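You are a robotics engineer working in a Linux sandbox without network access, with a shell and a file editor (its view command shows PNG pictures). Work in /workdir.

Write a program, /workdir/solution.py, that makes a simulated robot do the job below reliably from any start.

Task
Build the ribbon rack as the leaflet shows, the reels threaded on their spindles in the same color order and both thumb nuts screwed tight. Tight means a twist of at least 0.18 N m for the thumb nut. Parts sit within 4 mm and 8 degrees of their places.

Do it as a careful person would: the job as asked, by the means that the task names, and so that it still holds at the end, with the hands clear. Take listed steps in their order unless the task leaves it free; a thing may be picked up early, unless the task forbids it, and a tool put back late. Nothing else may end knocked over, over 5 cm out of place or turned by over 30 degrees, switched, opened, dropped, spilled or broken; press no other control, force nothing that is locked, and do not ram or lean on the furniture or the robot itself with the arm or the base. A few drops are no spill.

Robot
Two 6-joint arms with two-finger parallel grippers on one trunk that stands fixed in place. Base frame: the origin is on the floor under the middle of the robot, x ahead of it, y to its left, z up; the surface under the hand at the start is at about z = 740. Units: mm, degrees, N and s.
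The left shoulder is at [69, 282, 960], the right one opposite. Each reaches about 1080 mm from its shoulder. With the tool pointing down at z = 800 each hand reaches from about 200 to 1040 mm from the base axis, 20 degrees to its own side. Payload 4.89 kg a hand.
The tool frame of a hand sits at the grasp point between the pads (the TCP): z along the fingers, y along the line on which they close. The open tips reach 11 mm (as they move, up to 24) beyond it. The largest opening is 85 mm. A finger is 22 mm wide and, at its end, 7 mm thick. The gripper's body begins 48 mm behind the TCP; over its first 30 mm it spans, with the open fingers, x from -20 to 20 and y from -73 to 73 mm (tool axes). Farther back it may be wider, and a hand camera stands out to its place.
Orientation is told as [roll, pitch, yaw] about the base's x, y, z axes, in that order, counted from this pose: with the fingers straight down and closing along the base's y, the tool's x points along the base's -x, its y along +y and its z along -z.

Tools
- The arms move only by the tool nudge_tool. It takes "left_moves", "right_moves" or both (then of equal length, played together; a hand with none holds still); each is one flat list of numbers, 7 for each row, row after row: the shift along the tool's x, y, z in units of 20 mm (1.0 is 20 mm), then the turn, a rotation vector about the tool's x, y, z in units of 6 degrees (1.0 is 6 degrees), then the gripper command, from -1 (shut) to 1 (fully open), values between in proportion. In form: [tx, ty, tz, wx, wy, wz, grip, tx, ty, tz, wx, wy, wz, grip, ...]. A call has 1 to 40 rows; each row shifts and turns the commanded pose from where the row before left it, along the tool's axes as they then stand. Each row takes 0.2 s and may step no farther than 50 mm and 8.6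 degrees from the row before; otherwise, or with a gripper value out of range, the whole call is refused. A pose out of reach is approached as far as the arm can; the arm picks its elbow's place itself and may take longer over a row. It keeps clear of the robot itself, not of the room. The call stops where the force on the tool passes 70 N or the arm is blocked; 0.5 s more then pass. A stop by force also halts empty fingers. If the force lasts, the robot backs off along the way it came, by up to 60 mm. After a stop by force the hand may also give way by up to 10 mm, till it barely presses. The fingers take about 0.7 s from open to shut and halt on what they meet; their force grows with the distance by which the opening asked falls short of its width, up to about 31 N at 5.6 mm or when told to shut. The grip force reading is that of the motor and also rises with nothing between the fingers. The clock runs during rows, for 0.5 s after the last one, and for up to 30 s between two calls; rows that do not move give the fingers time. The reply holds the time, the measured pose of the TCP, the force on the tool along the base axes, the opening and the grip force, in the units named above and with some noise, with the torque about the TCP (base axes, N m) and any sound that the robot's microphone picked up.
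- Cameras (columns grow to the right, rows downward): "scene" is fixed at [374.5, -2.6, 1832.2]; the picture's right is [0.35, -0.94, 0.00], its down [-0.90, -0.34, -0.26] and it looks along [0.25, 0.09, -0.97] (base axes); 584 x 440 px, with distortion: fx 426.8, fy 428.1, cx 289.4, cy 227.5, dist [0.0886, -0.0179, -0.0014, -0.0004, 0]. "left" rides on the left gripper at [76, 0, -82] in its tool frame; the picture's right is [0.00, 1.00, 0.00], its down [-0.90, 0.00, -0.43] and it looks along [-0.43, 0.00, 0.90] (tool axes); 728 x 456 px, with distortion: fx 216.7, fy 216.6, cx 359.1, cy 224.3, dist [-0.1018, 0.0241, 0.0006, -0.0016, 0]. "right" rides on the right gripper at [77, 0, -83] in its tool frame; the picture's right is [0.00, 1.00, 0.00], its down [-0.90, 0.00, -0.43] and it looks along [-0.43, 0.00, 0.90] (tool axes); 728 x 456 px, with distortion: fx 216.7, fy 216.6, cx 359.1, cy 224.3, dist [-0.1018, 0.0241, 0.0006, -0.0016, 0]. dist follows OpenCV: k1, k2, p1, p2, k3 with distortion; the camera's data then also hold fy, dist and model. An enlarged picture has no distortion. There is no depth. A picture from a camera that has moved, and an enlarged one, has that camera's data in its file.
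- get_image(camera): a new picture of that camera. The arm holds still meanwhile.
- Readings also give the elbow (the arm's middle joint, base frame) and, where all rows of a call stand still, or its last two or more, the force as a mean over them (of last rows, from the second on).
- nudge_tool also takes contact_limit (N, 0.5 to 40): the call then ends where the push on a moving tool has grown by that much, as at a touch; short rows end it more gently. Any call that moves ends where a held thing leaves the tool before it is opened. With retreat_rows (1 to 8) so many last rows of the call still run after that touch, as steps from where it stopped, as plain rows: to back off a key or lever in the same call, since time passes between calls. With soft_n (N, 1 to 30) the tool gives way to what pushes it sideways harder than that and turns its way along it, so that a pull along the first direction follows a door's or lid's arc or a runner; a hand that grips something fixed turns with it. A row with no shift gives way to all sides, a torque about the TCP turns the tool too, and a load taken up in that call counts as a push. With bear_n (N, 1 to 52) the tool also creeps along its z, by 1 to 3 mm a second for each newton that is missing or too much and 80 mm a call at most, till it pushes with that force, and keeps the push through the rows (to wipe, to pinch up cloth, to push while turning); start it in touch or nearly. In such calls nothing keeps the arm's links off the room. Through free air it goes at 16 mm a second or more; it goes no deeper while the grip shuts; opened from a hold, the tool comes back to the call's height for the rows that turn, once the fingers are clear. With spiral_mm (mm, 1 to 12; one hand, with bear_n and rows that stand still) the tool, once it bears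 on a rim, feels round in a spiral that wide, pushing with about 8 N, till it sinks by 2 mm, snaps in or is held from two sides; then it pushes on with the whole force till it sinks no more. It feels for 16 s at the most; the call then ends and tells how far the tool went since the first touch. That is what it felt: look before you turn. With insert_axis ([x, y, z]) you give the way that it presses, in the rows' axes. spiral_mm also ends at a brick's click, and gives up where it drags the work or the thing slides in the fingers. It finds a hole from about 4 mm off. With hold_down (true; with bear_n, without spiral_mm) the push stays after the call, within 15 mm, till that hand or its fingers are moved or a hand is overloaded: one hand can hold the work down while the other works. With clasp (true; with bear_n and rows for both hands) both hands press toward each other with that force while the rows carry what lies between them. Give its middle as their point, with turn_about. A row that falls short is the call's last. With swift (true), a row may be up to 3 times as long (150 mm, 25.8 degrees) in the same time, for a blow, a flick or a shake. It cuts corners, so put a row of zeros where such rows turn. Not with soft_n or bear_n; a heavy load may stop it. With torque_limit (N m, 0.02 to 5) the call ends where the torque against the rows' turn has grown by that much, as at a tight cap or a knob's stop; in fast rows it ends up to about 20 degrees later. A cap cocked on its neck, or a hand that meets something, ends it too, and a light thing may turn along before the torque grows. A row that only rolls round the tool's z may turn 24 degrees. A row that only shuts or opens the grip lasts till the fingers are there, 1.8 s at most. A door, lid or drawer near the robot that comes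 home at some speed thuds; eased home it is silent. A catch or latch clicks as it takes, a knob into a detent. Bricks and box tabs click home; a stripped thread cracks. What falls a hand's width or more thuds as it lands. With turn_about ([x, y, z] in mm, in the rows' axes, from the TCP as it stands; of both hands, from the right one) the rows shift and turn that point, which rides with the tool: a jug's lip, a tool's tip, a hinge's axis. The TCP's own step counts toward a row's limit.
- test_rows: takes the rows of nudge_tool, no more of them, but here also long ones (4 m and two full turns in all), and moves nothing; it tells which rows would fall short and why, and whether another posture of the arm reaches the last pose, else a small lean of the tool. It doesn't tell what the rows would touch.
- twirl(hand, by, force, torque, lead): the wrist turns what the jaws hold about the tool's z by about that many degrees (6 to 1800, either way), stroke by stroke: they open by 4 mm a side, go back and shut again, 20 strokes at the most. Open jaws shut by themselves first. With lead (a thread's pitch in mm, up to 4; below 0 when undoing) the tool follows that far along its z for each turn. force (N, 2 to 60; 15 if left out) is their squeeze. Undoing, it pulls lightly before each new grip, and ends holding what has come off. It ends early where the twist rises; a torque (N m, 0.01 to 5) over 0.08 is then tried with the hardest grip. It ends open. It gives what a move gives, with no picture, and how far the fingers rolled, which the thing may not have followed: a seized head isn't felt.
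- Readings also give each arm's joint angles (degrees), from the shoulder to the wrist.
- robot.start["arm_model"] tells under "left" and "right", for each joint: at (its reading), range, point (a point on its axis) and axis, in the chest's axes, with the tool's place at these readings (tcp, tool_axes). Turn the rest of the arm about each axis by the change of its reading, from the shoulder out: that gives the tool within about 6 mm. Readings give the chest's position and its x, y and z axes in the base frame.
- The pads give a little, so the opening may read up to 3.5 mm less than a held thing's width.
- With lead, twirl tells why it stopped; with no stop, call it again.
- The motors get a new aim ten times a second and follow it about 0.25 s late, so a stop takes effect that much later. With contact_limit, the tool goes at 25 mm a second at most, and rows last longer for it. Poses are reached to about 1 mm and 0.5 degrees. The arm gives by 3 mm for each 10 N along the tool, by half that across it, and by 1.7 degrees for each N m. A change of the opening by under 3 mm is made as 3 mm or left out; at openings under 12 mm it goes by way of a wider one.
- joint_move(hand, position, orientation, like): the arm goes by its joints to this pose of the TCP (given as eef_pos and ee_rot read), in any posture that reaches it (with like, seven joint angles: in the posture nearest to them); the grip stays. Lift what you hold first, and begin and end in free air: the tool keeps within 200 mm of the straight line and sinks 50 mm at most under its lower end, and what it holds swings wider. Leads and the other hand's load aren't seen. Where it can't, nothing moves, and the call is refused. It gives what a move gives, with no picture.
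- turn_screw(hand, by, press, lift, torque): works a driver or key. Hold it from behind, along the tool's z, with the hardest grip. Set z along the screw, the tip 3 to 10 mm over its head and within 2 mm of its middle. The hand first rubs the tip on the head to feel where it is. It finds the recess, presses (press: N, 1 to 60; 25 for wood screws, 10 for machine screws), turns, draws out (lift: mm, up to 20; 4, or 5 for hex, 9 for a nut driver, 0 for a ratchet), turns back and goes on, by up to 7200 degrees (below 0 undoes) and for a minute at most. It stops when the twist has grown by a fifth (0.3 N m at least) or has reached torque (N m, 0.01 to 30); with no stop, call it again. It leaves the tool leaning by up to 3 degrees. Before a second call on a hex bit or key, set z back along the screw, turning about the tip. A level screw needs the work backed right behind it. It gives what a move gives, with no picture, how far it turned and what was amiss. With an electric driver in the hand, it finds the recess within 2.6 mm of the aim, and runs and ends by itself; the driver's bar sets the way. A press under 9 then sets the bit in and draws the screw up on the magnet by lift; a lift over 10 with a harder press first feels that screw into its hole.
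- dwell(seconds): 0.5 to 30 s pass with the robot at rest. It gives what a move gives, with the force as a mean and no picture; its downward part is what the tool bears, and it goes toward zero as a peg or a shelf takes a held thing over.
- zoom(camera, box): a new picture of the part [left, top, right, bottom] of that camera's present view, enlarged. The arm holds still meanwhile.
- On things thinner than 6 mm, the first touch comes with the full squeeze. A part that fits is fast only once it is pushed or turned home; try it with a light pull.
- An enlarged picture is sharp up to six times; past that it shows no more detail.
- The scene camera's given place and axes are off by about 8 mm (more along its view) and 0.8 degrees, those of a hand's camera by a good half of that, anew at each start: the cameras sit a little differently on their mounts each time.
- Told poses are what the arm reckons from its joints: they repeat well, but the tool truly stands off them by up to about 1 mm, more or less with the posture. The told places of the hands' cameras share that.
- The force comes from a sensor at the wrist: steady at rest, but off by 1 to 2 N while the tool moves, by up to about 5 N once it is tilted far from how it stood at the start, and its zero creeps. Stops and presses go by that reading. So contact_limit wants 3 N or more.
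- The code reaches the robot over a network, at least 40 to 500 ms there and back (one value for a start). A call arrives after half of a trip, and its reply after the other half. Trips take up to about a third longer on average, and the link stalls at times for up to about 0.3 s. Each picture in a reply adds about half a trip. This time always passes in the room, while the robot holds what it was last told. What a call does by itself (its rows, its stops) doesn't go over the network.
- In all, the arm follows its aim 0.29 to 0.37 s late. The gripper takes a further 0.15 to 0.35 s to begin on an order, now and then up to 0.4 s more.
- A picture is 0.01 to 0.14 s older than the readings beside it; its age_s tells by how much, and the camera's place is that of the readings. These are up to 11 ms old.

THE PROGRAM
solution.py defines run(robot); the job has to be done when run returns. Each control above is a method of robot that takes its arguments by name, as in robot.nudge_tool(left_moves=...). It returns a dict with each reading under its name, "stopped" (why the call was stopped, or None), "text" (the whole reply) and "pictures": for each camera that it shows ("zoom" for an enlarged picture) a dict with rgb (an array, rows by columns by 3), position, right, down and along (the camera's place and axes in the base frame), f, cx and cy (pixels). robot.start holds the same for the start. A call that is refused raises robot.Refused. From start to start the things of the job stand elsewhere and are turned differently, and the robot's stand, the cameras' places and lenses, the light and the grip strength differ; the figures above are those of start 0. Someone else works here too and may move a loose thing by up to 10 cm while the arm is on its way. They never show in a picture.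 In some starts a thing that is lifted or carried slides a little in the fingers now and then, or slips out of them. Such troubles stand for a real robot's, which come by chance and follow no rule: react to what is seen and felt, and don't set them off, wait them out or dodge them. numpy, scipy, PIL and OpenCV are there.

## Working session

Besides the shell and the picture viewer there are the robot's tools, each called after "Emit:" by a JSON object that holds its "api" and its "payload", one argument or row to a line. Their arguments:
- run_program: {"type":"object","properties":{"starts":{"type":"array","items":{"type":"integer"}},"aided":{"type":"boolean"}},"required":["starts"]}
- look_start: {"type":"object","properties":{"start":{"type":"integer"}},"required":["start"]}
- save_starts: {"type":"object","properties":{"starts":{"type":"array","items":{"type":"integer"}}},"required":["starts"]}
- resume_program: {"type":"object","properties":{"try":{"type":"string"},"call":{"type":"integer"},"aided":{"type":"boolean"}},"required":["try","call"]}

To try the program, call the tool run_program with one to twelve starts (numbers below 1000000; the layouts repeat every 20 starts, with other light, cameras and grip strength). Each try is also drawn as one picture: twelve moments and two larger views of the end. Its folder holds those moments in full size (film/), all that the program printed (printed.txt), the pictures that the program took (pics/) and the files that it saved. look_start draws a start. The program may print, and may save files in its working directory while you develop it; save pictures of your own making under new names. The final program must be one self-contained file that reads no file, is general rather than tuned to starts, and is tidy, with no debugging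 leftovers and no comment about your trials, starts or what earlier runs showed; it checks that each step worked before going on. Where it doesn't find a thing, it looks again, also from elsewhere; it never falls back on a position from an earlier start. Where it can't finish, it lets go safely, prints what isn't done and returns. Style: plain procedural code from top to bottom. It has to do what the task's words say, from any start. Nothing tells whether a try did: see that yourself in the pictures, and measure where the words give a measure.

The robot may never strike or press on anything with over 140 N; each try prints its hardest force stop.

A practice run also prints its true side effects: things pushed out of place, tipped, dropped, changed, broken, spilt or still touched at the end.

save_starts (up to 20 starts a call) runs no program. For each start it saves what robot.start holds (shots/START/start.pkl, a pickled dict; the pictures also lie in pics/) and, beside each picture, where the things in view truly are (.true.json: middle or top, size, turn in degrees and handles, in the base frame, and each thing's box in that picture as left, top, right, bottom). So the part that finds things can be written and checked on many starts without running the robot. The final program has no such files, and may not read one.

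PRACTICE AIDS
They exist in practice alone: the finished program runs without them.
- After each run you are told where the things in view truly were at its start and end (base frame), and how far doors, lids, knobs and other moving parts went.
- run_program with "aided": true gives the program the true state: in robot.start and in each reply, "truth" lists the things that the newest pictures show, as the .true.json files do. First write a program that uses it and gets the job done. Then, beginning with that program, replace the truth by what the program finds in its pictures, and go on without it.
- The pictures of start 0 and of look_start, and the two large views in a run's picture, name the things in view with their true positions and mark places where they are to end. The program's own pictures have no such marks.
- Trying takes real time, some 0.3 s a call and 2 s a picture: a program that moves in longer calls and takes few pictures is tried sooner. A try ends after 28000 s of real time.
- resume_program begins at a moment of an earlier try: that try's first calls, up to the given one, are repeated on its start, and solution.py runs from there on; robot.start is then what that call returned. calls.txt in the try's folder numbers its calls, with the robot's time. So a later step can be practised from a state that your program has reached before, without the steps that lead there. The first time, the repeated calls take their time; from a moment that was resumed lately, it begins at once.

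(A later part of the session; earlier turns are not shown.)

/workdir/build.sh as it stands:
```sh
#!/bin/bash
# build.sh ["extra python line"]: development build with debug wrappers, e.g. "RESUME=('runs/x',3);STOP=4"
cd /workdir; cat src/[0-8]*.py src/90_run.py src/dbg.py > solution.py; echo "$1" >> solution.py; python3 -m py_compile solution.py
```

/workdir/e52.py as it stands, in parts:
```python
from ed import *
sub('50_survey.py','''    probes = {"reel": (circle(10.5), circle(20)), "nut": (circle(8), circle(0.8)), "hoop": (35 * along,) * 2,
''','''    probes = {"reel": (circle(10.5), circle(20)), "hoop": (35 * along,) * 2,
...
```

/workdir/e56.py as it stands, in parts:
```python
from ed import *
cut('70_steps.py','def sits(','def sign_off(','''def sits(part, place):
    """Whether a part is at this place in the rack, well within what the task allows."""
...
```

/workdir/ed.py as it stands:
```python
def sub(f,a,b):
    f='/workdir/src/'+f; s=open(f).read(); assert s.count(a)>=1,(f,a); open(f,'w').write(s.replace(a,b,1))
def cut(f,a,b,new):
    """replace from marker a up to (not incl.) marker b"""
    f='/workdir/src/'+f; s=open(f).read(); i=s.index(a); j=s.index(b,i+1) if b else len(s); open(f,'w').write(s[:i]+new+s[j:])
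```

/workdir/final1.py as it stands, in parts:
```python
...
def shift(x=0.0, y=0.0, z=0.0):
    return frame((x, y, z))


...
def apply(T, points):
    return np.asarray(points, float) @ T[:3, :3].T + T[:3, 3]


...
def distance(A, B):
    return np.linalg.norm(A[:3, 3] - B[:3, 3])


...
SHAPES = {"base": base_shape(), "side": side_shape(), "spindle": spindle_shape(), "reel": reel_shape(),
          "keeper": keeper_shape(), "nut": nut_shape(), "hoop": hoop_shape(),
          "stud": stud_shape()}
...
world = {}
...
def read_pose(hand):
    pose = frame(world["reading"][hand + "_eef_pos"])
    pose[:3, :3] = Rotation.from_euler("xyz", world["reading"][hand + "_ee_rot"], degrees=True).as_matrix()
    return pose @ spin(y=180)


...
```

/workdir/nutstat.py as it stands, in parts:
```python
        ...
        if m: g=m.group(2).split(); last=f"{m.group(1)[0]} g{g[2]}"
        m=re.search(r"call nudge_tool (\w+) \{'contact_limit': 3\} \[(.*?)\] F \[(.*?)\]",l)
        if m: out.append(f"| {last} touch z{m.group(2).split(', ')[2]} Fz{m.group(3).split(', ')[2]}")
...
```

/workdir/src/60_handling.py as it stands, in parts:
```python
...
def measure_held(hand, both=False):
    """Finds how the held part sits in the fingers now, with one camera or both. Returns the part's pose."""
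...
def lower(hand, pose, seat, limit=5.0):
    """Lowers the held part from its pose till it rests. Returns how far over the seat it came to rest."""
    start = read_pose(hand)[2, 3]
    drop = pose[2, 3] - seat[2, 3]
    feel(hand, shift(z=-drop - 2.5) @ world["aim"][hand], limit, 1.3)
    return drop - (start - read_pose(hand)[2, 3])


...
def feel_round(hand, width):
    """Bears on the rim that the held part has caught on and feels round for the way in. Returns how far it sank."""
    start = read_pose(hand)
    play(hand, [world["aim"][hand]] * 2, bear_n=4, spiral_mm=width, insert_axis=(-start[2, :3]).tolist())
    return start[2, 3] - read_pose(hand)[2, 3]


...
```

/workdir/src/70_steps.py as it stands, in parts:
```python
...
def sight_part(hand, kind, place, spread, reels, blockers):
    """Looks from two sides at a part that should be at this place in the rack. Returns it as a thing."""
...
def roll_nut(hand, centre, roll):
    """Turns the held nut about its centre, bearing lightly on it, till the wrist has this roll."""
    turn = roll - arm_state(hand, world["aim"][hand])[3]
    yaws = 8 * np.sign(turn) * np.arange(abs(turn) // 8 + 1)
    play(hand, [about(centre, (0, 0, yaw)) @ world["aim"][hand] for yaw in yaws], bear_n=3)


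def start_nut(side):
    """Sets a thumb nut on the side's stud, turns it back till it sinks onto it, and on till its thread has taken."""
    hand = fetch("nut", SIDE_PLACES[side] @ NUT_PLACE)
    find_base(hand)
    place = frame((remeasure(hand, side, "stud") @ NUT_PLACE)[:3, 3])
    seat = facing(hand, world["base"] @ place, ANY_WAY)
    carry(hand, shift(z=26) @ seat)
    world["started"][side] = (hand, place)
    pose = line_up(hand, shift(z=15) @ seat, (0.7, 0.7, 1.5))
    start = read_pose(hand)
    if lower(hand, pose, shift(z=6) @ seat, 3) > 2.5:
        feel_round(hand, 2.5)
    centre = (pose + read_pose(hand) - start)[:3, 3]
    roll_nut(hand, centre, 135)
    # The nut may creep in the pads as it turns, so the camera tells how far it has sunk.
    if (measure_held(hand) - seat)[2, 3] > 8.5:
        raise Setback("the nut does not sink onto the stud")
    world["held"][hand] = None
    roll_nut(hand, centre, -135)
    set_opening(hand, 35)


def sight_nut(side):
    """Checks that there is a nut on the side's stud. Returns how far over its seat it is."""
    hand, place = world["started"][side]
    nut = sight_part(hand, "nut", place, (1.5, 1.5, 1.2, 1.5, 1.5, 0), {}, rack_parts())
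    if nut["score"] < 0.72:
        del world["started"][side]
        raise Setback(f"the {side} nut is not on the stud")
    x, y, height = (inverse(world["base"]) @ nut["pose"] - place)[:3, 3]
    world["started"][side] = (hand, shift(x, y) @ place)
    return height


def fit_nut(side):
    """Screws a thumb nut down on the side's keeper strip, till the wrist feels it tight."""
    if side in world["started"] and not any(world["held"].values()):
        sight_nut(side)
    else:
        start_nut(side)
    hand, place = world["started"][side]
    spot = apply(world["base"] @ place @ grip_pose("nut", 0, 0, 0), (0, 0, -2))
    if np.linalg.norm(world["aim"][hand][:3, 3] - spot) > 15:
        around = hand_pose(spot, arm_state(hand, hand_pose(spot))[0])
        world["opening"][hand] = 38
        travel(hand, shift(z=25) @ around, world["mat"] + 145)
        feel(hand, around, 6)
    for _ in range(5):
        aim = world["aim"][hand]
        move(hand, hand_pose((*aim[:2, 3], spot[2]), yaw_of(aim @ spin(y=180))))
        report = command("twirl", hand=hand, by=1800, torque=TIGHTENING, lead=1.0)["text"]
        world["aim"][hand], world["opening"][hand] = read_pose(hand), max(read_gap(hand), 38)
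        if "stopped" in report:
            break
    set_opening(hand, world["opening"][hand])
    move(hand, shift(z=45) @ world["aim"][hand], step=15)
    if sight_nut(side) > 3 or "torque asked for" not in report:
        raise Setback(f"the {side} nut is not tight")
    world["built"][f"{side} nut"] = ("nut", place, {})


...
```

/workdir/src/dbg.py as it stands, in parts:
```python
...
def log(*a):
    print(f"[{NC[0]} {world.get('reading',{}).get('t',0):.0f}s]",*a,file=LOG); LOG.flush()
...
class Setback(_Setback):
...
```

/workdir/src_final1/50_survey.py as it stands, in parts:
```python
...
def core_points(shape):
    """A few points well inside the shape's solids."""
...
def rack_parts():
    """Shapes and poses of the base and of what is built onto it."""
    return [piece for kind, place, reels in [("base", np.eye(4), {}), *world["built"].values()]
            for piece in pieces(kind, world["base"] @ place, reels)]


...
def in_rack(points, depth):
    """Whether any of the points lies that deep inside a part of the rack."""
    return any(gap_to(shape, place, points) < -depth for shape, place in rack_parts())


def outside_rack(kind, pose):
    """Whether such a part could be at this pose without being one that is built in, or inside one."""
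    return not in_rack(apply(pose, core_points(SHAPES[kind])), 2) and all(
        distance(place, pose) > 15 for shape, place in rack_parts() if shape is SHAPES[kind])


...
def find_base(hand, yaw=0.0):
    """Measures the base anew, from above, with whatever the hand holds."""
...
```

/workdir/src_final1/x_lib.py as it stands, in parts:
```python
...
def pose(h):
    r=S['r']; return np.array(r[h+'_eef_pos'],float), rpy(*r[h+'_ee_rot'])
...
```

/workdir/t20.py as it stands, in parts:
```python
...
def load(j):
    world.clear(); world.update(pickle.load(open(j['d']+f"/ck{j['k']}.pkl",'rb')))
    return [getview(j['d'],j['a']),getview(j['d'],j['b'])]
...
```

```bash
cd /workdir && cp -r src src_bak_1225_0430 && cat > e57.py <<'E'
from ed import *
sub('70_steps.py','''    if lower(hand, pose, shift(z=6) @ seat, 3) > 2.5:
        feel_round(hand, 2.5)
    centre = (pose + read_pose(hand) - start)[:3, 3]
    roll_nut(hand, centre, 135)
    # The nut may creep in the pads as it turns, so the camera tells how far it has sunk.
    if (measure_held(hand) - seat)[2, 3] > 8.5:
        raise Setback("the nut does not sink onto the stud")
''','''    lower(hand, pose, shift(z=6) @ seat, 4)
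    centre = (pose + read_pose(hand) - start)[:3, 3]
    roll_nut(hand, centre, 135)
    # A nut that has caught the thread would lift the side: arm and camera must agree before it is taken up again.
    if (pose + read_pose(hand) - start - seat)[2, 3] > 8.5 and (measure_held(hand) - seat)[2, 3] > 8.5:
        raise Setback("the nut does not sink onto the stud")
''')
sub('70_steps.py','''    """Checks that there is a nut on the side's stud. Returns how far over its seat it is."""
    hand, place = world["started"][side]
    nut = sight_part(hand, "nut", place, (1.5, 1.5, 1.2, 1.5, 1.5, 0), {}, rack_parts())
    if nut["score"] < 0.72:
        del world["started"][side]
        raise Setback(f"the {side} nut is not on the stud")
''','''    """Looks at the side's stud. Returns how far over its seat the nut on it is, or infinity if there is none."""
    hand, place = world["started"][side]
    find_base(hand)
    nut = sight_part(hand, "nut", place, (1.5, 1.5, 1.2, 1.5, 1.5, 0), {}, rack_parts())
    if nut["score"] < 0.72:
        return np.inf
''')
sub('70_steps.py','''    if side in world["started"] and not any(world["held"].values()):
        sight_nut(side)
    else:
        start_nut(side)
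''','''    if side not in world["started"] or any(world["held"].values()) or np.isinf(sight_nut(side)):
        start_nut(side)
''')
sub('50_survey.py','''    """Whether such a part could be at this pose without being one that is built in, or inside one."""
    return not in_rack(apply(pose, core_points(SHAPES[kind])), 2) and all(
        distance(place, pose) > 15 for shape, place in rack_parts() if shape is SHAPES[kind])
''','''    """Whether such a part could be at this pose without being built in or set on a stud, or inside another."""
    taken = [place for shape, place in rack_parts() if shape is SHAPES[kind]]
    if kind == "nut" and pose[2, 2] > 0.98:
        taken += [world["base"] @ place for _, place in world["started"].values()]
    return not in_rack(apply(pose, core_points(SHAPES[kind])), 2) and all(distance(at, pose) > 15 for at in taken)
''')
E
python3 e57.py && awk 'length>120' src/[0-9]*.py; grep -n "feel_round\|lower(" src/[0-9]*.py; ./build.sh "MAXSET=14;LIMIT=1000;RESUME=('runs/058_start416',8)"; ls runs/058_start416/*.pkl runs/058_start415/*.pkl; python3 -c "
import pickle
for s in (415,416): print(pickle.load(open(f'runs/058_start{s}/ck8.pkl','rb'))['NC'])"; grep -n "^51[0-5]" runs/058_start416/calls.txt | cut -c1-120
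```

```text
src/60_handling.py:164:def lower(hand, pose, seat, limit=5.0):
src/60_handling.py:179:def feel_round(hand, width):
src/60_handling.py:189:        high = lower(hand, line_up(hand, shift(z=hover) @ seat, tolerance), seat)
src/60_handling.py:191:            high -= feel_round(hand, width)
src/70_steps.py:293:    lower(hand, pose, shift(z=6) @ seat, 4)
runs/058_start415/ck0.pkl
runs/058_start415/ck1.pkl
runs/058_start415/ck2.pkl
runs/058_start415/ck3.pkl
runs/058_start415/ck4.pkl
runs/058_start415/ck5.pkl
runs/058_start415/ck6.pkl
runs/058_start415/ck7.pkl
runs/058_start415/ck8.pkl
runs/058_start415/ckend.pkl
runs/058_start415/meta.pkl
runs/058_start415/world.pkl
runs/058_start416/ck0.pkl
runs/058_start416/ck1.pkl
runs/058_start416/ck2.pkl
runs/058_start416/ck3.pkl
runs/058_start416/ck4.pkl
runs/058_start416/ck5.pkl
runs/058_start416/ck6.pkl
runs/058_start416/ck7.pkl
runs/058_start416/ck8.pkl
runs/058_start416/ckend.pkl
runs/058_start416/meta.pkl
runs/058_start416/world.pkl
512
514
510:510 1256.8 s nudge_tool
511:511 1260.3 s nudge_tool
512:512 1260.5 s zoom
513:513 1263.0 s nudge_tool
514:514 1263.2 s zoom
515:515 1266.2 s nudge_tool
```

```bash
cd /workdir && cat >> src/dbg.py <<'E'

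NUTOFF=None; NO={}
_remeasure=remeasure
def remeasure(hand,side,kind):
    r=_remeasure(hand,side,kind)
    if kind=='stud' and NUTOFF and side not in NO:
        rng=np.random.default_rng(int(abs(world['base'][0,3])*1000)); a=rng.uniform(0,6.28); m=rng.uniform(*NUTOFF); NO[side]=1
        log('FORCED OFFSET',round(m,1),round(np.degrees(a))); r=shift(m*np.cos(a),m*np.sin(a))@r
    return r
E
./build.sh "MAXSET=14;LIMIT=1000;NUTOFF=(0.8,3.0)"
```

```text
(no output)
```

Emit:
{"api": "run_program", "payload": {
  "starts": [415,416,414,418,424,239,259,265,425,426,427,428],
  "aided": true
}}

```text
start 415: the program ran to its end; ended at 1576 s after 629 calls; force stops 0; side effects: none; picture: runs/059_start415/film.png
truly, at the start (base frame, mm): rack base middle [685.0, 50.0, 759.0], turned -90.0 degrees; slotted side middle [725.0, 205.0, 793.0], turned -90.0 degrees; keeper strip middle [586.0, 252.0, 756.0], turned -21.0 degrees; slotted side middle [725.0, 265.0, 793.0], turned -90.0 degrees; keeper strip middle [518.0, 458.0, 756.0], turned 35.0 degrees; spindle middle [715.0, 386.0, 765.0], turned 90.0 degrees; ribbon reel middle [941.0, -221.0, 751.0], turned 129.0 degrees; ribbon reel middle [519.0, -117.0, 759.0], turned 50.0 degrees; ribbon reel middle [645.0, -256.0, 759.0], turned -2.0 degrees; ribbon reel middle [750.0, -95.0, 759.0], turned -76.0 degrees; spindle middle [715.0, 436.0, 765.0], turned 90.0 degrees; ribbon reel middle [550.0, -220.0, 759.0], turned -90.0 degrees; ribbon reel middle [712.0, -353.0, 759.0], turned 140.0 degrees; ribbon reel middle [474.0, 105.0, 757.0], turned -103.0 degrees; ribbon reel middle [567.0, -310.0, 759.0], turned 71.0 degrees; guide hoop middle [535.0, 235.0, 774.0], turned -90.0 degrees
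truly, at the end (base frame, mm): rack base middle [682.0, 49.0, 759.0], turned -89.0 degrees; slotted side middle [696.0, -20.0, 797.0], turned -88.0 degrees; keeper strip middle [695.0, -19.0, 825.0], turned 91.0 degrees; slotted side middle [693.0, 118.0, 797.0], turned -88.0 degrees; keeper strip middle [693.0, 117.0, 825.0], turned 92.0 degrees; spindle middle [731.0, 49.0, 805.0], turned -179.0 degrees; ribbon reel middle [659.0, 96.0, 803.0], turned 1.0 degrees; ribbon reel middle [659.0, 73.0, 803.0], turned 1.0 degrees; ribbon reel middle [660.0, 23.0, 803.0], turned -179.0 degrees; ribbon reel middle [660.0, 1.0, 803.0], turned 1.0 degrees; spindle middle [659.0, 48.0, 805.0], turned -179.0 degrees; ribbon reel middle [730.0, 96.0, 803.0], turned -179.0 degrees; ribbon reel middle [730.0, 74.0, 803.0], turned 1.0 degrees; ribbon reel middle [731.0, 24.0, 803.0], turned 1.0 degrees; ribbon reel middle [731.0, 2.0, 803.0], turned -179.0 degrees; guide hoop middle [609.0, 46.0, 778.0], turned -89.0 degrees
The ribbon rack is built.

start 416: the program ran to its end; ended at 1699 s after 624 calls; force stops 0; side effects: none; picture: runs/059_start416/film.png
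truly, at the start (base frame, mm): rack base middle [635.0, 0.0, 759.0], turned -90.0 degrees; slotted side middle [675.0, 155.0, 793.0], turned -90.0 degrees; keeper strip middle [449.0, 349.0, 756.0], turned -160.0 degrees; slotted side middle [675.0, 215.0, 793.0], turned -90.0 degrees; keeper strip middle [520.0, 317.0, 756.0], turned -177.0 degrees; spindle middle [665.0, 336.0, 765.0], turned 90.0 degrees; ribbon reel middle [784.0, -285.0, 756.0], turned -5.0 degrees; ribbon reel middle [471.0, -191.0, 759.0], turned 154.0 degrees; ribbon reel middle [644.0, -420.0, 759.0], turned -44.0 degrees; ribbon reel middle [700.0, -180.0, 759.0], turned -90.0 degrees; spindle middle [665.0, 386.0, 765.0], turned 90.0 degrees; ribbon reel middle [600.0, -276.0, 759.0], turned 117.0 degrees; ribbon reel middle [755.0, -409.0, 759.0], turned -79.0 degrees; ribbon reel middle [492.0, -108.0, 759.0], turned -99.0 degrees; ribbon reel middle [528.0, -364.0, 759.0], turned 95.0 degrees; guide hoop middle [485.0, 185.0, 774.0], turned -90.0 degrees
truly, at the end (base frame, mm): rack base middle [629.0, 0.0, 759.0], turned -89.0 degrees; slotted side middle [644.0, -69.0, 797.0], turned -89.0 degrees; keeper strip middle [643.0, -70.0, 825.0], turned -88.0 degrees; slotted side middle [642.0, 69.0, 797.0], turned -89.0 degrees; keeper strip middle [642.0, 69.0, 825.0], turned -89.0 degrees; spindle middle [678.0, 0.0, 805.0], turned -179.0 degrees; ribbon reel middle [607.0, 46.0, 803.0], turned -180.0 degrees; ribbon reel middle [607.0, 24.0, 803.0], turned 0.0 degrees; ribbon reel middle [607.0, -26.0, 803.0], turned 1.0 degrees; ribbon reel middle [607.0, -48.0, 803.0], turned 1.0 degrees; spindle middle [607.0, -1.0, 805.0], turned -180.0 degrees; ribbon reel middle [677.0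, 48.0, 803.0], turned 1.0 degrees; ribbon reel middle [678.0, 25.0, 803.0], turned -179.0 degrees; ribbon reel middle [679.0, -25.0, 803.0], turned 1.0 degrees; ribbon reel middle [679.0, -47.0, 803.0], turned -179.0 degrees; guide hoop middle [556.0, -2.0, 778.0], turned -89.0 degrees
The ribbon rack is built.

start 414: the program ran to its end; ended at 1518 s after 580 calls; force stops 0; side effects: none; picture: runs/059_start414/film.png
truly, at the start (base frame, mm): rack base middle [685.0, -50.0, 759.0], turned -90.0 degrees; slotted side middle [725.0, 105.0, 793.0], turned -90.0 degrees; keeper strip middle [497.0, 292.0, 756.0], turned -177.0 degrees; slotted side middle [725.0, 165.0, 793.0], turned -90.0 degrees; keeper strip middle [588.0, 214.0, 756.0], turned -16.0 degrees; spindle middle [715.0, 286.0, 765.0], turned 90.0 degrees; ribbon reel middle [723.0, -319.0, 759.0], turned 140.0 degrees; ribbon reel middle [620.0, -311.0, 759.0], turned 61.0 degrees; ribbon reel middle [663.0, -472.0, 759.0], turned -4.0 degrees; ribbon reel middle [750.0, -230.0, 759.0], turned -90.0 degrees; spindle middle [715.0, 336.0, 765.0], turned 90.0 degrees; ribbon reel middle [532.0, -364.0, 759.0], turned -76.0 degrees; ribbon reel middle [777.0, -434.0, 759.0], turned -176.0 degrees; ribbon reel middle [481.0, 22.0, 758.0], turned 49.0 degrees; ribbon reel middle [608.0, -401.0, 759.0], turned -179.0 degrees; guide hoop middle [535.0, 135.0, 774.0], turned -90.0 degrees
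truly, at the end (base frame, mm): rack base middle [685.0, -50.0, 759.0], turned -90.0 degrees; slotted side middle [698.0, -119.0, 797.0], turned -90.0 degrees; keeper strip middle [697.0, 20.0, 825.0], turned -89.0 degrees; slotted side middle [698.0, 19.0, 797.0], turned -90.0 degrees; keeper strip middle [698.0, -119.0, 825.0], turned -89.0 degrees; spindle middle [734.0, -50.0, 805.0], turned -180.0 degrees; ribbon reel middle [662.0, -2.0, 803.0], turned 0.0 degrees; ribbon reel middle [662.0, -24.0, 803.0], turned 0.0 degrees; ribbon reel middle [661.0, -75.0, 803.0], turned -180.0 degrees; ribbon reel middle [662.0, -97.0, 803.0], turned 0.0 degrees; spindle middle [662.0, -49.0, 805.0], turned -180.0 degrees; ribbon reel middle [733.0, -3.0, 803.0], turned -180.0 degrees; ribbon reel middle [734.0, -25.0, 803.0], turned -180.0 degrees; ribbon reel middle [734.0, -75.0, 803.0], turned -180.0 degrees; ribbon reel middle [734.0, -97.0, 803.0], turned 0.0 degrees; guide hoop middle [612.0, -50.0, 778.0], turned -90.0 degrees
The ribbon rack is built.

start 418: the program ran to its end; ended at 1496 s after 590 calls; force stops 0; side effects: none; picture: runs/059_start418/film.png
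truly, at the start (base frame, mm): rack base middle [585.0, 50.0, 759.0], turned -90.0 degrees; slotted side middle [625.0, 205.0, 793.0], turned -90.0 degrees; keeper strip middle [415.0, 431.0, 756.0], turned 128.0 degrees; slotted side middle [625.0, 265.0, 793.0], turned -90.0 degrees; keeper strip middle [574.0, 470.0, 756.0], turned 90.0 degrees; spindle middle [615.0, 386.0, 765.0], turned 90.0 degrees; ribbon reel middle [678.0, -224.0, 759.0], turned 12.0 degrees; ribbon reel middle [375.0, -11.0, 757.0], turned -144.0 degrees; ribbon reel middle [576.0, -208.0, 759.0], turned 92.0 degrees; ribbon reel middle [651.0, -103.0, 759.0], turned 151.0 degrees; spindle middle [615.0, 436.0, 765.0], turned 90.0 degrees; ribbon reel middle [425.0, -180.0, 759.0], turned 4.0 degrees; ribbon reel middle [462.0, -370.0, 759.0], turned 147.0 degrees; ribbon reel middle [550.0, -130.0, 759.0], turned -90.0 degrees; ribbon reel middle [680.0, -361.0, 759.0], turned -159.0 degrees; guide hoop middle [435.0, 235.0, 774.0], turned -90.0 degrees
truly, at the end (base frame, mm): rack base middle [586.0, 50.0, 759.0], turned -90.0 degrees; slotted side middle [600.0, -19.0, 797.0], turned -89.0 degrees; keeper strip middle [600.0, -19.0, 825.0], turned 90.0 degrees; slotted side middle [600.0, 119.0, 797.0], turned -89.0 degrees; keeper strip middle [599.0, 120.0, 825.0], turned 91.0 degrees; spindle middle [636.0, 52.0, 805.0], turned -179.0 degrees; ribbon reel middle [563.0, 98.0, 803.0], turned 0.0 degrees; ribbon reel middle [564.0, 76.0, 803.0], turned -180.0 degrees; ribbon reel middle [563.0, 26.0, 803.0], turned -180.0 degrees; ribbon reel middle [564.0, 4.0, 803.0], turned 0.0 degrees; spindle middle [563.0, 51.0, 805.0], turned -180.0 degrees; ribbon reel middle [636.0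, 99.0, 803.0], turned -180.0 degrees; ribbon reel middle [636.0, 77.0, 803.0], turned 0.0 degrees; ribbon reel middle [636.0, 27.0, 803.0], turned 0.0 degrees; ribbon reel middle [636.0, 5.0, 803.0], turned 0.0 degrees; guide hoop middle [513.0, 50.0, 778.0], turned -90.0 degrees
The ribbon rack is built.

start 424: the program ran to its end; ended at 1465 s after 617 calls; force stops 0; side effects: none; picture: runs/059_start424/film.png
truly, at the start (base frame, mm): rack base middle [585.0, -100.0, 759.0], turned -90.0 degrees; slotted side middle [625.0, 55.0, 793.0], turned -90.0 degrees; keeper strip middle [419.0, 290.0, 756.0], turned -13.0 degrees; slotted side middle [625.0, 115.0, 793.0], turned -90.0 degrees; keeper strip middle [492.0, 201.0, 756.0], turned 171.0 degrees; spindle middle [615.0, 236.0, 765.0], turned 90.0 degrees; ribbon reel middle [728.0, -371.0, 757.0], turned 143.0 degrees; ribbon reel middle [428.0, -143.0, 759.0], turned 110.0 degrees; ribbon reel middle [421.0, -455.0, 759.0], turned 160.0 degrees; ribbon reel middle [640.0, -310.0, 759.0], turned 1.0 degrees; spindle middle [615.0, 286.0, 765.0], turned 90.0 degrees; ribbon reel middle [551.0, -509.0, 759.0], turned -179.0 degrees; ribbon reel middle [660.0, -523.0, 759.0], turned -8.0 degrees; ribbon reel middle [550.0, -280.0, 759.0], turned -90.0 degrees; ribbon reel middle [556.0, -412.0, 759.0], turned -141.0 degrees; guide hoop middle [435.0, 85.0, 774.0], turned -90.0 degrees
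truly, at the end (base frame, mm): rack base middle [586.0, -100.0, 759.0], turned -90.0 degrees; slotted side middle [599.0, -169.0, 797.0], turned -90.0 degrees; keeper strip middle [599.0, -170.0, 825.0], turned -89.0 degrees; slotted side middle [600.0, -31.0, 797.0], turned -90.0 degrees; keeper strip middle [600.0, -31.0, 825.0], turned -89.0 degrees; spindle middle [636.0, -102.0, 805.0], turned 179.0 degrees; ribbon reel middle [564.0, -54.0, 803.0], turned -1.0 degrees; ribbon reel middle [564.0, -76.0, 803.0], turned -1.0 degrees; ribbon reel middle [564.0, -126.0, 803.0], turned 0.0 degrees; ribbon reel middle [564.0, -148.0, 803.0], turned 0.0 degrees; spindle middle [564.0, -101.0, 805.0], turned 180.0 degrees; ribbon reel middle [636.0, -55.0, 803.0], turned 179.0 degrees; ribbon reel middle [636.0, -77.0, 803.0], turned -1.0 degrees; ribbon reel middle [636.0, -127.0, 803.0], turned -1.0 degrees; ribbon reel middle [635.0, -149.0, 803.0], turned -1.0 degrees; guide hoop middle [513.0, -100.0, 778.0], turned -90.0 degrees
The ribbon rack is built.

start 239: the program ran to its end; ended at 865 s after 358 calls; force stops 0; side effects: none; picture: runs/059_start239/film.png
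truly, at the start (base frame, mm): rack base middle [585.0, -50.0, 759.0], turned -90.0 degrees; slotted side middle [625.0, 105.0, 793.0], turned -90.0 degrees; keeper strip middle [479.0, 389.0, 752.0], turned -9.0 degrees; slotted side middle [625.0, 165.0, 793.0], turned -90.0 degrees; keeper strip middle [511.0, 201.0, 756.0], turned 162.0 degrees; spindle middle [615.0, 286.0, 765.0], turned 90.0 degrees; ribbon reel middle [850.0, -272.0, 751.0], turned 35.0 degrees; ribbon reel middle [456.0, -254.0, 759.0], turned 120.0 degrees; ribbon reel middle [542.0, -448.0, 759.0], turned 127.0 degrees; ribbon reel middle [646.0, -218.0, 759.0], turned 12.0 degrees; spindle middle [615.0, 336.0, 765.0], turned 90.0 degrees; ribbon reel middle [395.0, -360.0, 759.0], turned 57.0 degrees; ribbon reel middle [653.0, -446.0, 759.0], turned 155.0 degrees; ribbon reel middle [408.0, -114.0, 759.0], turned -137.0 degrees; ribbon reel middle [575.0, -324.0, 759.0], turned -20.0 degrees; guide hoop middle [435.0, 135.0, 774.0], turned -90.0 degrees
truly, at the end (base frame, mm): rack base middle [584.0, -51.0, 759.0], turned -90.0 degrees; slotted side middle [598.0, 18.0, 797.0], turned -90.0 degrees; keeper strip middle [479.0, 389.0, 752.0], turned -9.0 degrees; slotted side middle [598.0, -120.0, 797.0], turned -90.0 degrees; keeper strip middle [511.0, 201.0, 756.0], turned 162.0 degrees; spindle middle [576.0, 220.0, 757.0], turned 149.0 degrees; ribbon reel middle [850.0, -272.0, 751.0], turned 35.0 degrees; ribbon reel middle [456.0, -254.0, 759.0], turned 120.0 degrees; ribbon reel middle [542.0, -448.0, 759.0], turned 127.0 degrees; ribbon reel middle [646.0, -218.0, 759.0], turned 12.0 degrees; spindle middle [615.0, 336.0, 765.0], turned 90.0 degrees; ribbon reel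 middle [395.0, -360.0, 759.0], turned 57.0 degrees; ribbon reel middle [612.0, -399.0, 759.0], turned 150.0 degrees; ribbon reel middle [408.0, -114.0, 759.0], turned -137.0 degrees; ribbon reel middle [575.0, -324.0, 759.0], turned -20.0 degrees; guide hoop middle [435.0, 135.0, 774.0], turned -90.0 degrees
Stopped, as the reel does not go onto the spindle. Not done: the back spindle, the front spindle, the right keeper strip, the left keeper strip, the right thumb nut, the left thumb nut, the guide hoop.

start 259: the program ran to its end; ended at 1855 s after 709 calls; force stops 0; side effects: none; picture: runs/059_start259/film.png
truly, at the start (base frame, mm): rack base middle [585.0, -50.0, 759.0], turned -90.0 degrees; slotted side middle [625.0, 105.0, 793.0], turned -90.0 degrees; keeper strip middle [479.0, 389.0, 752.0], turned -9.0 degrees; slotted side middle [625.0, 165.0, 793.0], turned -90.0 degrees; keeper strip middle [511.0, 201.0, 756.0], turned 162.0 degrees; spindle middle [615.0, 286.0, 765.0], turned 90.0 degrees; ribbon reel middle [850.0, -272.0, 751.0], turned 35.0 degrees; ribbon reel middle [456.0, -254.0, 759.0], turned 120.0 degrees; ribbon reel middle [542.0, -448.0, 759.0], turned 127.0 degrees; ribbon reel middle [646.0, -218.0, 759.0], turned 12.0 degrees; spindle middle [615.0, 336.0, 765.0], turned 90.0 degrees; ribbon reel middle [395.0, -360.0, 759.0], turned 57.0 degrees; ribbon reel middle [653.0, -446.0, 759.0], turned 155.0 degrees; ribbon reel middle [408.0, -114.0, 759.0], turned -137.0 degrees; ribbon reel middle [575.0, -324.0, 759.0], turned -20.0 degrees; guide hoop middle [435.0, 135.0, 774.0], turned -90.0 degrees
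truly, at the end (base frame, mm): rack base middle [585.0, -50.0, 759.0], turned -90.0 degrees; slotted side middle [599.0, -119.0, 797.0], turned -90.0 degrees; keeper strip middle [599.0, 18.0, 825.0], turned -90.0 degrees; slotted side middle [599.0, 19.0, 797.0], turned -90.0 degrees; keeper strip middle [600.0, -119.0, 825.0], turned 90.0 degrees; spindle middle [635.0, -51.0, 805.0], turned -180.0 degrees; ribbon reel middle [562.0, -4.0, 803.0], turned 0.0 degrees; ribbon reel middle [562.0, -26.0, 803.0], turned 0.0 degrees; ribbon reel middle [562.0, -76.0, 803.0], turned -180.0 degrees; ribbon reel middle [563.0, -98.0, 803.0], turned -180.0 degrees; spindle middle [563.0, -51.0, 805.0], turned -180.0 degrees; ribbon reel middle [635.0, -4.0, 803.0], turned 0.0 degrees; ribbon reel middle [635.0, -26.0, 803.0], turned 0.0 degrees; ribbon reel middle [635.0, -76.0, 803.0], turned 0.0 degrees; ribbon reel middle [636.0, -98.0, 803.0], turned 0.0 degrees; guide hoop middle [513.0, -49.0, 778.0], turned -90.0 degrees
The ribbon rack is built.

start 265: the program ran to its end; ended at 1560 s after 580 calls; force stops 0; side effects: none; picture: runs/059_start265/film.png
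truly, at the start (base frame, mm): rack base middle [735.0, -50.0, 759.0], turned -90.0 degrees; slotted side middle [775.0, 105.0, 793.0], turned -90.0 degrees; keeper strip middle [536.0, 90.0, 756.0], turned -11.0 degrees; slotted side middle [775.0, 165.0, 793.0], turned -90.0 degrees; keeper strip middle [560.0, 310.0, 752.0], turned -76.0 degrees; spindle middle [765.0, 286.0, 765.0], turned 90.0 degrees; ribbon reel middle [795.0, -333.0, 759.0], turned -105.0 degrees; ribbon reel middle [626.0, -194.0, 759.0], turned -101.0 degrees; ribbon reel middle [596.0, -435.0, 759.0], turned -69.0 degrees; ribbon reel middle [810.0, -198.0, 759.0], turned -103.0 degrees; spindle middle [765.0, 336.0, 765.0], turned 90.0 degrees; ribbon reel middle [542.0, -199.0, 759.0], turned 79.0 degrees; ribbon reel middle [798.0, -460.0, 759.0], turned -138.0 degrees; ribbon reel middle [723.0, -190.0, 759.0], turned -93.0 degrees; ribbon reel middle [714.0, -313.0, 759.0], turned -173.0 degrees; guide hoop middle [585.0, 135.0, 774.0], turned -90.0 degrees
truly, at the end (base frame, mm): rack base middle [735.0, -50.0, 759.0], turned -90.0 degrees; slotted side middle [748.0, -119.0, 797.0], turned -90.0 degrees; keeper strip middle [748.0, -119.0, 825.0], turned -90.0 degrees; slotted side middle [749.0, 19.0, 797.0], turned -90.0 degrees; keeper strip middle [750.0, 19.0, 825.0], turned -90.0 degrees; spindle middle [785.0, -52.0, 805.0], turned 180.0 degrees; ribbon reel middle [713.0, -3.0, 803.0], turned 179.0 degrees; ribbon reel middle [713.0, -25.0, 803.0], turned 179.0 degrees; ribbon reel middle [713.0, -75.0, 803.0], turned -1.0 degrees; ribbon reel middle [712.0, -97.0, 803.0], turned -1.0 degrees; spindle middle [713.0, -50.0, 805.0], turned 179.0 degrees; ribbon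 reel middle [785.0, -5.0, 803.0], turned 0.0 degrees; ribbon reel middle [784.0, -27.0, 803.0], turned 180.0 degrees; ribbon reel middle [785.0, -77.0, 803.0], turned 0.0 degrees; ribbon reel middle [784.0, -99.0, 803.0], turned 0.0 degrees; guide hoop middle [663.0, -49.0, 778.0], turned -90.0 degrees
The ribbon rack is built.

start 425: the program ran to its end; ended at 1764 s after 617 calls; force stops 0; side effects: none; picture: runs/059_start425/film.png
truly, at the start (base frame, mm): rack base middle [735.0, -50.0, 759.0], turned -90.0 degrees; slotted side middle [775.0, 105.0, 793.0], turned -90.0 degrees; keeper strip middle [536.0, 90.0, 756.0], turned -11.0 degrees; slotted side middle [775.0, 165.0, 793.0], turned -90.0 degrees; keeper strip middle [560.0, 310.0, 752.0], turned -76.0 degrees; spindle middle [765.0, 286.0, 765.0], turned 90.0 degrees; ribbon reel middle [795.0, -333.0, 759.0], turned -105.0 degrees; ribbon reel middle [626.0, -194.0, 759.0], turned -100.0 degrees; ribbon reel middle [596.0, -435.0, 759.0], turned -69.0 degrees; ribbon reel middle [810.0, -198.0, 759.0], turned -103.0 degrees; spindle middle [765.0, 336.0, 765.0], turned 90.0 degrees; ribbon reel middle [542.0, -199.0, 759.0], turned 79.0 degrees; ribbon reel middle [798.0, -460.0, 759.0], turned -138.0 degrees; ribbon reel middle [723.0, -190.0, 759.0], turned -93.0 degrees; ribbon reel middle [714.0, -313.0, 759.0], turned -173.0 degrees; guide hoop middle [585.0, 135.0, 774.0], turned -90.0 degrees
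truly, at the end (base frame, mm): rack base middle [734.0, -46.0, 759.0], turned -90.0 degrees; slotted side middle [748.0, -115.0, 797.0], turned -89.0 degrees; keeper strip middle [748.0, -115.0, 825.0], turned -90.0 degrees; slotted side middle [747.0, 23.0, 797.0], turned -89.0 degrees; keeper strip middle [747.0, 23.0, 825.0], turned -89.0 degrees; spindle middle [783.0, -45.0, 805.0], turned -180.0 degrees; ribbon reel middle [711.0, 1.0, 803.0], turned 180.0 degrees; ribbon reel middle [711.0, -21.0, 803.0], turned 180.0 degrees; ribbon reel middle [711.0, -71.0, 803.0], turned 0.0 degrees; ribbon reel middle [711.0, -94.0, 803.0], turned 0.0 degrees; spindle middle [711.0, -46.0, 805.0], turned 180.0 degrees; ribbon reel middle [782.0, 2.0, 803.0], turned 0.0 degrees; ribbon reel middle [783.0, -20.0, 803.0], turned -180.0 degrees; ribbon reel middle [783.0, -70.0, 803.0], turned 0.0 degrees; ribbon reel middle [783.0, -92.0, 803.0], turned -180.0 degrees; guide hoop middle [662.0, -46.0, 778.0], turned -90.0 degrees
The ribbon rack is built.

start 426: the program ran to its end; ended at 1703 s after 632 calls; force stops 0; side effects: none; picture: runs/059_start426/film.png
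truly, at the start (base frame, mm): rack base middle [635.0, 0.0, 759.0], turned -90.0 degrees; slotted side middle [675.0, 155.0, 793.0], turned -90.0 degrees; keeper strip middle [669.0, 429.0, 756.0], turned -80.0 degrees; slotted side middle [675.0, 215.0, 793.0], turned -90.0 degrees; keeper strip middle [438.0, 238.0, 756.0], turned -167.0 degrees; spindle middle [665.0, 336.0, 765.0], turned 90.0 degrees; ribbon reel middle [752.0, -279.0, 759.0], turned 60.0 degrees; ribbon reel middle [425.0, -112.0, 757.0], turned 55.0 degrees; ribbon reel middle [519.0, -380.0, 759.0], turned 159.0 degrees; ribbon reel middle [732.0, -195.0, 759.0], turned -90.0 degrees; spindle middle [665.0, 386.0, 765.0], turned 90.0 degrees; ribbon reel middle [607.0, -350.0, 759.0], turned -71.0 degrees; ribbon reel middle [485.0, -202.0, 759.0], turned 72.0 degrees; ribbon reel middle [583.0, -158.0, 759.0], turned 14.0 degrees; ribbon reel middle [605.0, -258.0, 759.0], turned -75.0 degrees; guide hoop middle [485.0, 185.0, 774.0], turned -90.0 degrees
truly, at the end (base frame, mm): rack base middle [636.0, -1.0, 759.0], turned -90.0 degrees; slotted side middle [650.0, -70.0, 797.0], turned -89.0 degrees; keeper strip middle [649.0, 68.0, 825.0], turned -89.0 degrees; slotted side middle [649.0, 68.0, 797.0], turned -89.0 degrees; keeper strip middle [650.0, -70.0, 825.0], turned -88.0 degrees; spindle middle [685.0, 0.0, 805.0], turned -179.0 degrees; ribbon reel middle [613.0, 45.0, 803.0], turned 1.0 degrees; ribbon reel middle [614.0, 23.0, 803.0], turned 1.0 degrees; ribbon reel middle [614.0, -27.0, 803.0], turned -179.0 degrees; ribbon reel middle [615.0, -49.0, 803.0], turned 1.0 degrees; spindle middle [614.0, -2.0, 805.0], turned -179.0 degrees; ribbon reel middle [684.0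, 47.0, 803.0], turned -179.0 degrees; ribbon reel middle [685.0, 25.0, 803.0], turned 1.0 degrees; ribbon reel middle [686.0, -25.0, 803.0], turned -179.0 degrees; ribbon reel middle [685.0, -47.0, 803.0], turned 1.0 degrees; guide hoop middle [564.0, 0.0, 778.0], turned -89.0 degrees
The ribbon rack is built.

start 427: the program ran to its end; ended at 1724 s after 650 calls; force stops 0; side effects: none; picture: runs/059_start427/film.png
truly, at the start (base frame, mm): rack base middle [735.0, -50.0, 759.0], turned -90.0 degrees; slotted side middle [775.0, 105.0, 793.0], turned -90.0 degrees; keeper strip middle [567.0, 347.0, 756.0], turned 161.0 degrees; slotted side middle [775.0, 165.0, 793.0], turned -90.0 degrees; keeper strip middle [647.0, 228.0, 756.0], turned 170.0 degrees; spindle middle [765.0, 286.0, 765.0], turned 90.0 degrees; ribbon reel middle [844.0, -325.0, 759.0], turned -82.0 degrees; ribbon reel middle [565.0, -235.0, 759.0], turned 122.0 degrees; ribbon reel middle [654.0, -381.0, 759.0], turned -90.0 degrees; ribbon reel middle [800.0, -230.0, 759.0], turned -90.0 degrees; spindle middle [765.0, 336.0, 765.0], turned 90.0 degrees; ribbon reel middle [565.0, -372.0, 759.0], turned -137.0 degrees; ribbon reel middle [787.0, -440.0, 759.0], turned -24.0 degrees; ribbon reel middle [700.0, -230.0, 759.0], turned -90.0 degrees; ribbon reel middle [730.0, -334.0, 759.0], turned -95.0 degrees; guide hoop middle [585.0, 135.0, 774.0], turned -90.0 degrees
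truly, at the end (base frame, mm): rack base middle [735.0, -50.0, 759.0], turned -90.0 degrees; slotted side middle [748.0, 19.0, 797.0], turned -90.0 degrees; keeper strip middle [748.0, 20.0, 825.0], turned 91.0 degrees; slotted side middle [748.0, -119.0, 797.0], turned -90.0 degrees; keeper strip middle [749.0, -120.0, 825.0], turned 91.0 degrees; spindle middle [784.0, -51.0, 805.0], turned 180.0 degrees; ribbon reel middle [712.0, -2.0, 803.0], turned -180.0 degrees; ribbon reel middle [712.0, -25.0, 803.0], turned 0.0 degrees; ribbon reel middle [712.0, -75.0, 803.0], turned 0.0 degrees; ribbon reel middle [713.0, -97.0, 803.0], turned 0.0 degrees; spindle middle [713.0, -50.0, 805.0], turned -180.0 degrees; ribbon reel middle [784.0, -4.0, 803.0], turned -180.0 degrees; ribbon reel middle [783.0, -26.0, 803.0], turned -180.0 degrees; ribbon reel middle [784.0, -76.0, 803.0], turned 0.0 degrees; ribbon reel middle [784.0, -98.0, 803.0], turned 0.0 degrees; guide hoop middle [662.0, -50.0, 778.0], turned -90.0 degrees
The ribbon rack is built.

start 428: the program ran to its end; ended at 484 s after 186 calls; force stops 0; side effects: none; picture: runs/059_start428/film.png
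truly, at the start (base frame, mm): rack base middle [735.0, 0.0, 759.0], turned -90.0 degrees; slotted side middle [775.0, 155.0, 793.0], turned -90.0 degrees; keeper strip middle [533.0, 249.0, 752.0], turned -160.0 degrees; slotted side middle [775.0, 215.0, 793.0], turned -90.0 degrees; keeper strip middle [566.0, 422.0, 752.0], turned -44.0 degrees; spindle middle [765.0, 336.0, 765.0], turned 90.0 degrees; ribbon reel middle [808.0, -265.0, 759.0], turned -63.0 degrees; ribbon reel middle [542.0, -230.0, 759.0], turned 123.0 degrees; ribbon reel middle [632.0, -406.0, 759.0], turned 15.0 degrees; ribbon reel middle [800.0, -180.0, 759.0], turned -90.0 degrees; spindle middle [765.0, 386.0, 765.0], turned 90.0 degrees; ribbon reel middle [567.0, -39.0, 759.0], turned -148.0 degrees; ribbon reel middle [807.0, -437.0, 757.0], turned -150.0 degrees; ribbon reel middle [700.0, -180.0, 759.0], turned -90.0 degrees; ribbon reel middle [688.0, -260.0, 759.0], turned 2.0 degrees; guide hoop middle [585.0, 185.0, 774.0], turned -90.0 degrees
truly, at the end (base frame, mm): rack base middle [735.0, 0.0, 759.0], turned -90.0 degrees; slotted side middle [775.0, 186.0, 785.0], turned -90.0 degrees; keeper strip middle [533.0, 249.0, 752.0], turned -160.0 degrees; slotted side middle [777.0, 231.0, 800.0], turned -90.0 degrees; keeper strip middle [566.0, 422.0, 752.0], turned -44.0 degrees; spindle middle [765.0, 336.0, 765.0], turned 90.0 degrees; ribbon reel middle [808.0, -265.0, 759.0], turned -63.0 degrees; ribbon reel middle [542.0, -230.0, 759.0], turned 123.0 degrees; ribbon reel middle [632.0, -406.0, 759.0], turned 15.0 degrees; ribbon reel middle [800.0, -180.0, 759.0], turned -90.0 degrees; spindle middle [765.0, 386.0, 765.0], turned 90.0 degrees; ribbon reel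 middle [567.0, -39.0, 759.0], turned -148.0 degrees; ribbon reel middle [807.0, -437.0, 757.0], turned -150.0 degrees; ribbon reel middle [700.0, -180.0, 759.0], turned -90.0 degrees; ribbon reel middle [688.0, -260.0, 759.0], turned 2.0 degrees; guide hoop middle [585.0, 185.0, 774.0], turned -90.0 degrees
Stopped, as the fingers missed the side. Not done: the right side, the left side, the back spindle, the front spindle, the right keeper strip, the left keeper strip, the right thumb nut, the left thumb nut, the guide hoop.
```

```bash
cd /workdir; awk '/=== step 1/{p=1} p' runs/059_start428/log.txt | sed -e "s/; the commanded pose.*//" -e "s/call nudge_tool//" | cut -c1-230 | head -60
```

```text
[40 130s] === step 1 fit_side ('right',)
[40 130s] landed right side False
[44 143s] examine left side@776,155,820 t0 0.68 -> ('side@776,157,820 t0 0.84', 0.92, 'TE', '[0.9 2.1 0.2]')
[44 143s] choose_grip 14 [-0.    0.   -7.46  0.   -0.    0.  ] room 8
[48 159s]    left {'contact_limit': 6} [776.6, 156.4, 811.5] F [-0.7, -0.1, 0.0] M [0.02, -0.1, 0.0] gap 30.4 | 
[50 163s] pick left side@776,157,820 t0 0.74 [775.86 157.25 819.73  -0.38  -0.15  -0.36] gap 16.0 share 0.99
[51 165s]    left {} [776.8, 150.5, 933.3] F [-1.4, 0.4, -0.8] M [-0.05, -0.18, 0.02] gap 0.0 | stopped in row 7 (left hand): the held thing left the tool
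[51 165s] SETBACK the side slipped out of the left hand
[55 171s] find_base [736.16   1.85 769.97   0.     0.    -0.38] 0.99
[59 176s] sight_part side [-3.05  3.07 -5.28  0.49 -0.13  0.01] 0.25 TE [ -26.8 -244.9    0.2]
[59 176s] SETBACK the right side is not seen in its place
[61 178s] landed right side False
[66 184s] examine left side@776,151,820 t0 1.00 -> None
[72 214s] examine right side@746,-64,819 t1 1.00 -> None
[77 236s] examine left side@776,216,820 t0 0.65 -> ('side@776,223,820 t0 0.79', 0.78, 'TE', '[ 0.8  4.4 -0.1]')
[77 236s] choose_grip 14 [-0.    0.   -7.46  0.   -0.    0.  ] room 8
[81 249s]    left {'contact_limit': 6} [776.3, 223.0, 843.5] F [-1.4, -1.4, 0.3] M [-0.08, -0.14, 0.0] gap 30.0 | stopped in row 10 (left hand): touch
[81 249s] SETBACK the fingers met something on the way to the side
[84 253s] landed right side False
[88 258s] examine left side@776,223,820 t0 0.69 -> ('side@776,224,820 t0 0.72', 0.79, 'TE', '[ 0.8  5.2 -0.2]')
[88 258s] choose_grip 14 [-0.    0.   -7.46  0.   -0.    0.  ] room 2
[92 269s]    left {'contact_limit': 6} [775.9, 224.7, 842.4] F [-1.1, -0.3, 0.1] M [-0.02, -0.15, 0.02] gap 30.0 | stopped in row 10 (left hand): touch
[92 269s] SETBACK the fingers met something on the way to the side
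[95 274s] landed right side False
[99 279s] examine left side@776,224,820 t0 0.62 -> ('side@776,225,821 t0 0.70', 0.77, 'TE', '[ 0.7  5.3 -0.9]')
[99 279s] choose_grip 14 [-0.    0.   -7.46  0.   -0.    0.  ] room -4
[103 292s]    left {'contact_limit': 6} [776.8, 225.1, 838.3] F [-0.1, -1.7, 0.0] M [-0.02, -0.05, 0.0] gap 30.4 | stopped in row 12 (left hand): touch
[103 292s] SETBACK the fingers met something on the way to the side
[106 297s] landed right side False
[110 302s] examine left side@776,225,821 t0 0.60 -> ('side@776,229,823 t10 0.79', 0.8, 'TE', '[ 0.8  1.5 -0.6]')
[110 302s] choose_grip 14 [-0.    0.   -7.46  0.   -0.    0.  ] room -10
[114 316s]    left {'contact_limit': 6} [776.4, 229.9, 833.0] F [-0.2, 0.1, -0.2] M [-0.04, -0.03, 0.04] gap 30.4 | stopped in row 13 (left hand): touch
[114 316s] SETBACK the fingers met something on the way to the side
[117 320s] landed right side False
[121 326s] examine left side@776,229,823 t10 0.69 -> ('side@776,234,825 t14 0.78', 0.8, 'TE', '[ 0.8  2.1 -0.2]')
[121 326s] choose_grip 14 [-0.    0.   -7.46  0.   -0.    0.  ] room -16
[125 338s]    left {'contact_limit': 6} [776.2, 233.5, 827.6] F [-0.2, 0.6, -0.2] M [-0.08, -0.03, 0.04] gap 30.4 | stopped in row 15 (left hand): touch
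[128 349s] SETBACK the fingers missed the side
[131 353s] landed right side False
[135 358s] examine left side@776,234,825 t14 0.68 -> ('side@776,243,824 t19 0.72', 0.74, 'TE', '[ 1.   3.  -0.9]')
[135 358s] choose_grip 14 [-0.    0.   -7.46  0.   -0.    0.  ] room -7
[139 371s]    left {'contact_limit': 6} [776.8, 240.5, 817.4] F [-1.3, 0.8, 1.7] M [-0.1, -0.16, 0.11] gap 30.8 | 
[141 379s]    left {} [777.3, 239.6, 824.5] F [0.2, -0.1, 0.1] M [0.04, 0.03, 0.03] gap 30.4 | left hand out of reach, approached as far as the arm can: row 1 (row 1: the arm can't take that pose from this posture; short by 0.0 mm
[141 379s] LAG left 9.2 [776.08 239.77 816.87 -19.21  -0.1   -0.49] [777.3  239.6  824.5  -22.2    0.06   0.22]
[141 379s] SETBACK the fingers missed the side
[144 384s] LAG left 7.4 [777.3  239.6  882.85 -22.2    0.06   0.22] [777.2  240.3  875.5  -22.2   -0.04   0.2 ]
[145 386s] LAG left 7.6 [777.3  239.6  882.85 -22.2    0.06   0.22] [777.2  240.3  875.3  -22.2   -0.04   0.2 ]
[146 387s] landed right side False
[150 392s] examine left side@776,243,824 t19 0.62 -> ('side@777,243,824 t20 0.71', 0.73, 'TE', '[ 0.3  2.5 -0.8]')
[150 392s] choose_grip 14 [-0.    0.   -7.46  0.   -0.    0.  ] room -7
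[154 405s]    left {'contact_limit': 6} [777.6, 239.4, 817.4] F [-1.0, -0.2, 0.2] M [-0.04, -0.1, 0.08] gap 30.4 | 
[156 413s] SETBACK the fingers missed the side
[159 418s] landed right side False
[163 423s] examine left side@777,243,824 t20 0.61 -> ('side@777,242,824 t20 0.71', 0.73, 'TE', '[ 0.4  2.4 -0.9]')
[163 423s] choose_grip 14 [-0.    0.   -7.46  0.   -0.    0.  ] room -7
[167 436s]    left {'contact_limit': 6} [776.4, 239.9, 817.3] F [0.1, 1.2, 0.4] M [-0.16, -0.03, 0.04] gap 30.4 | 
[169 444s] SETBACK the fingers missed the side
[172 449s] landed right side False
[176 454s] examine left side@777,242,824 t20 0.61 -> ('side@777,243,824 t22 0.74', 0.76, 'TE', '[ 1.2  1.8 -0.3]')
[176 454s] choose_grip 14 [-0.    0.   -7.46  0.   -0.    0.  ] room -7
```

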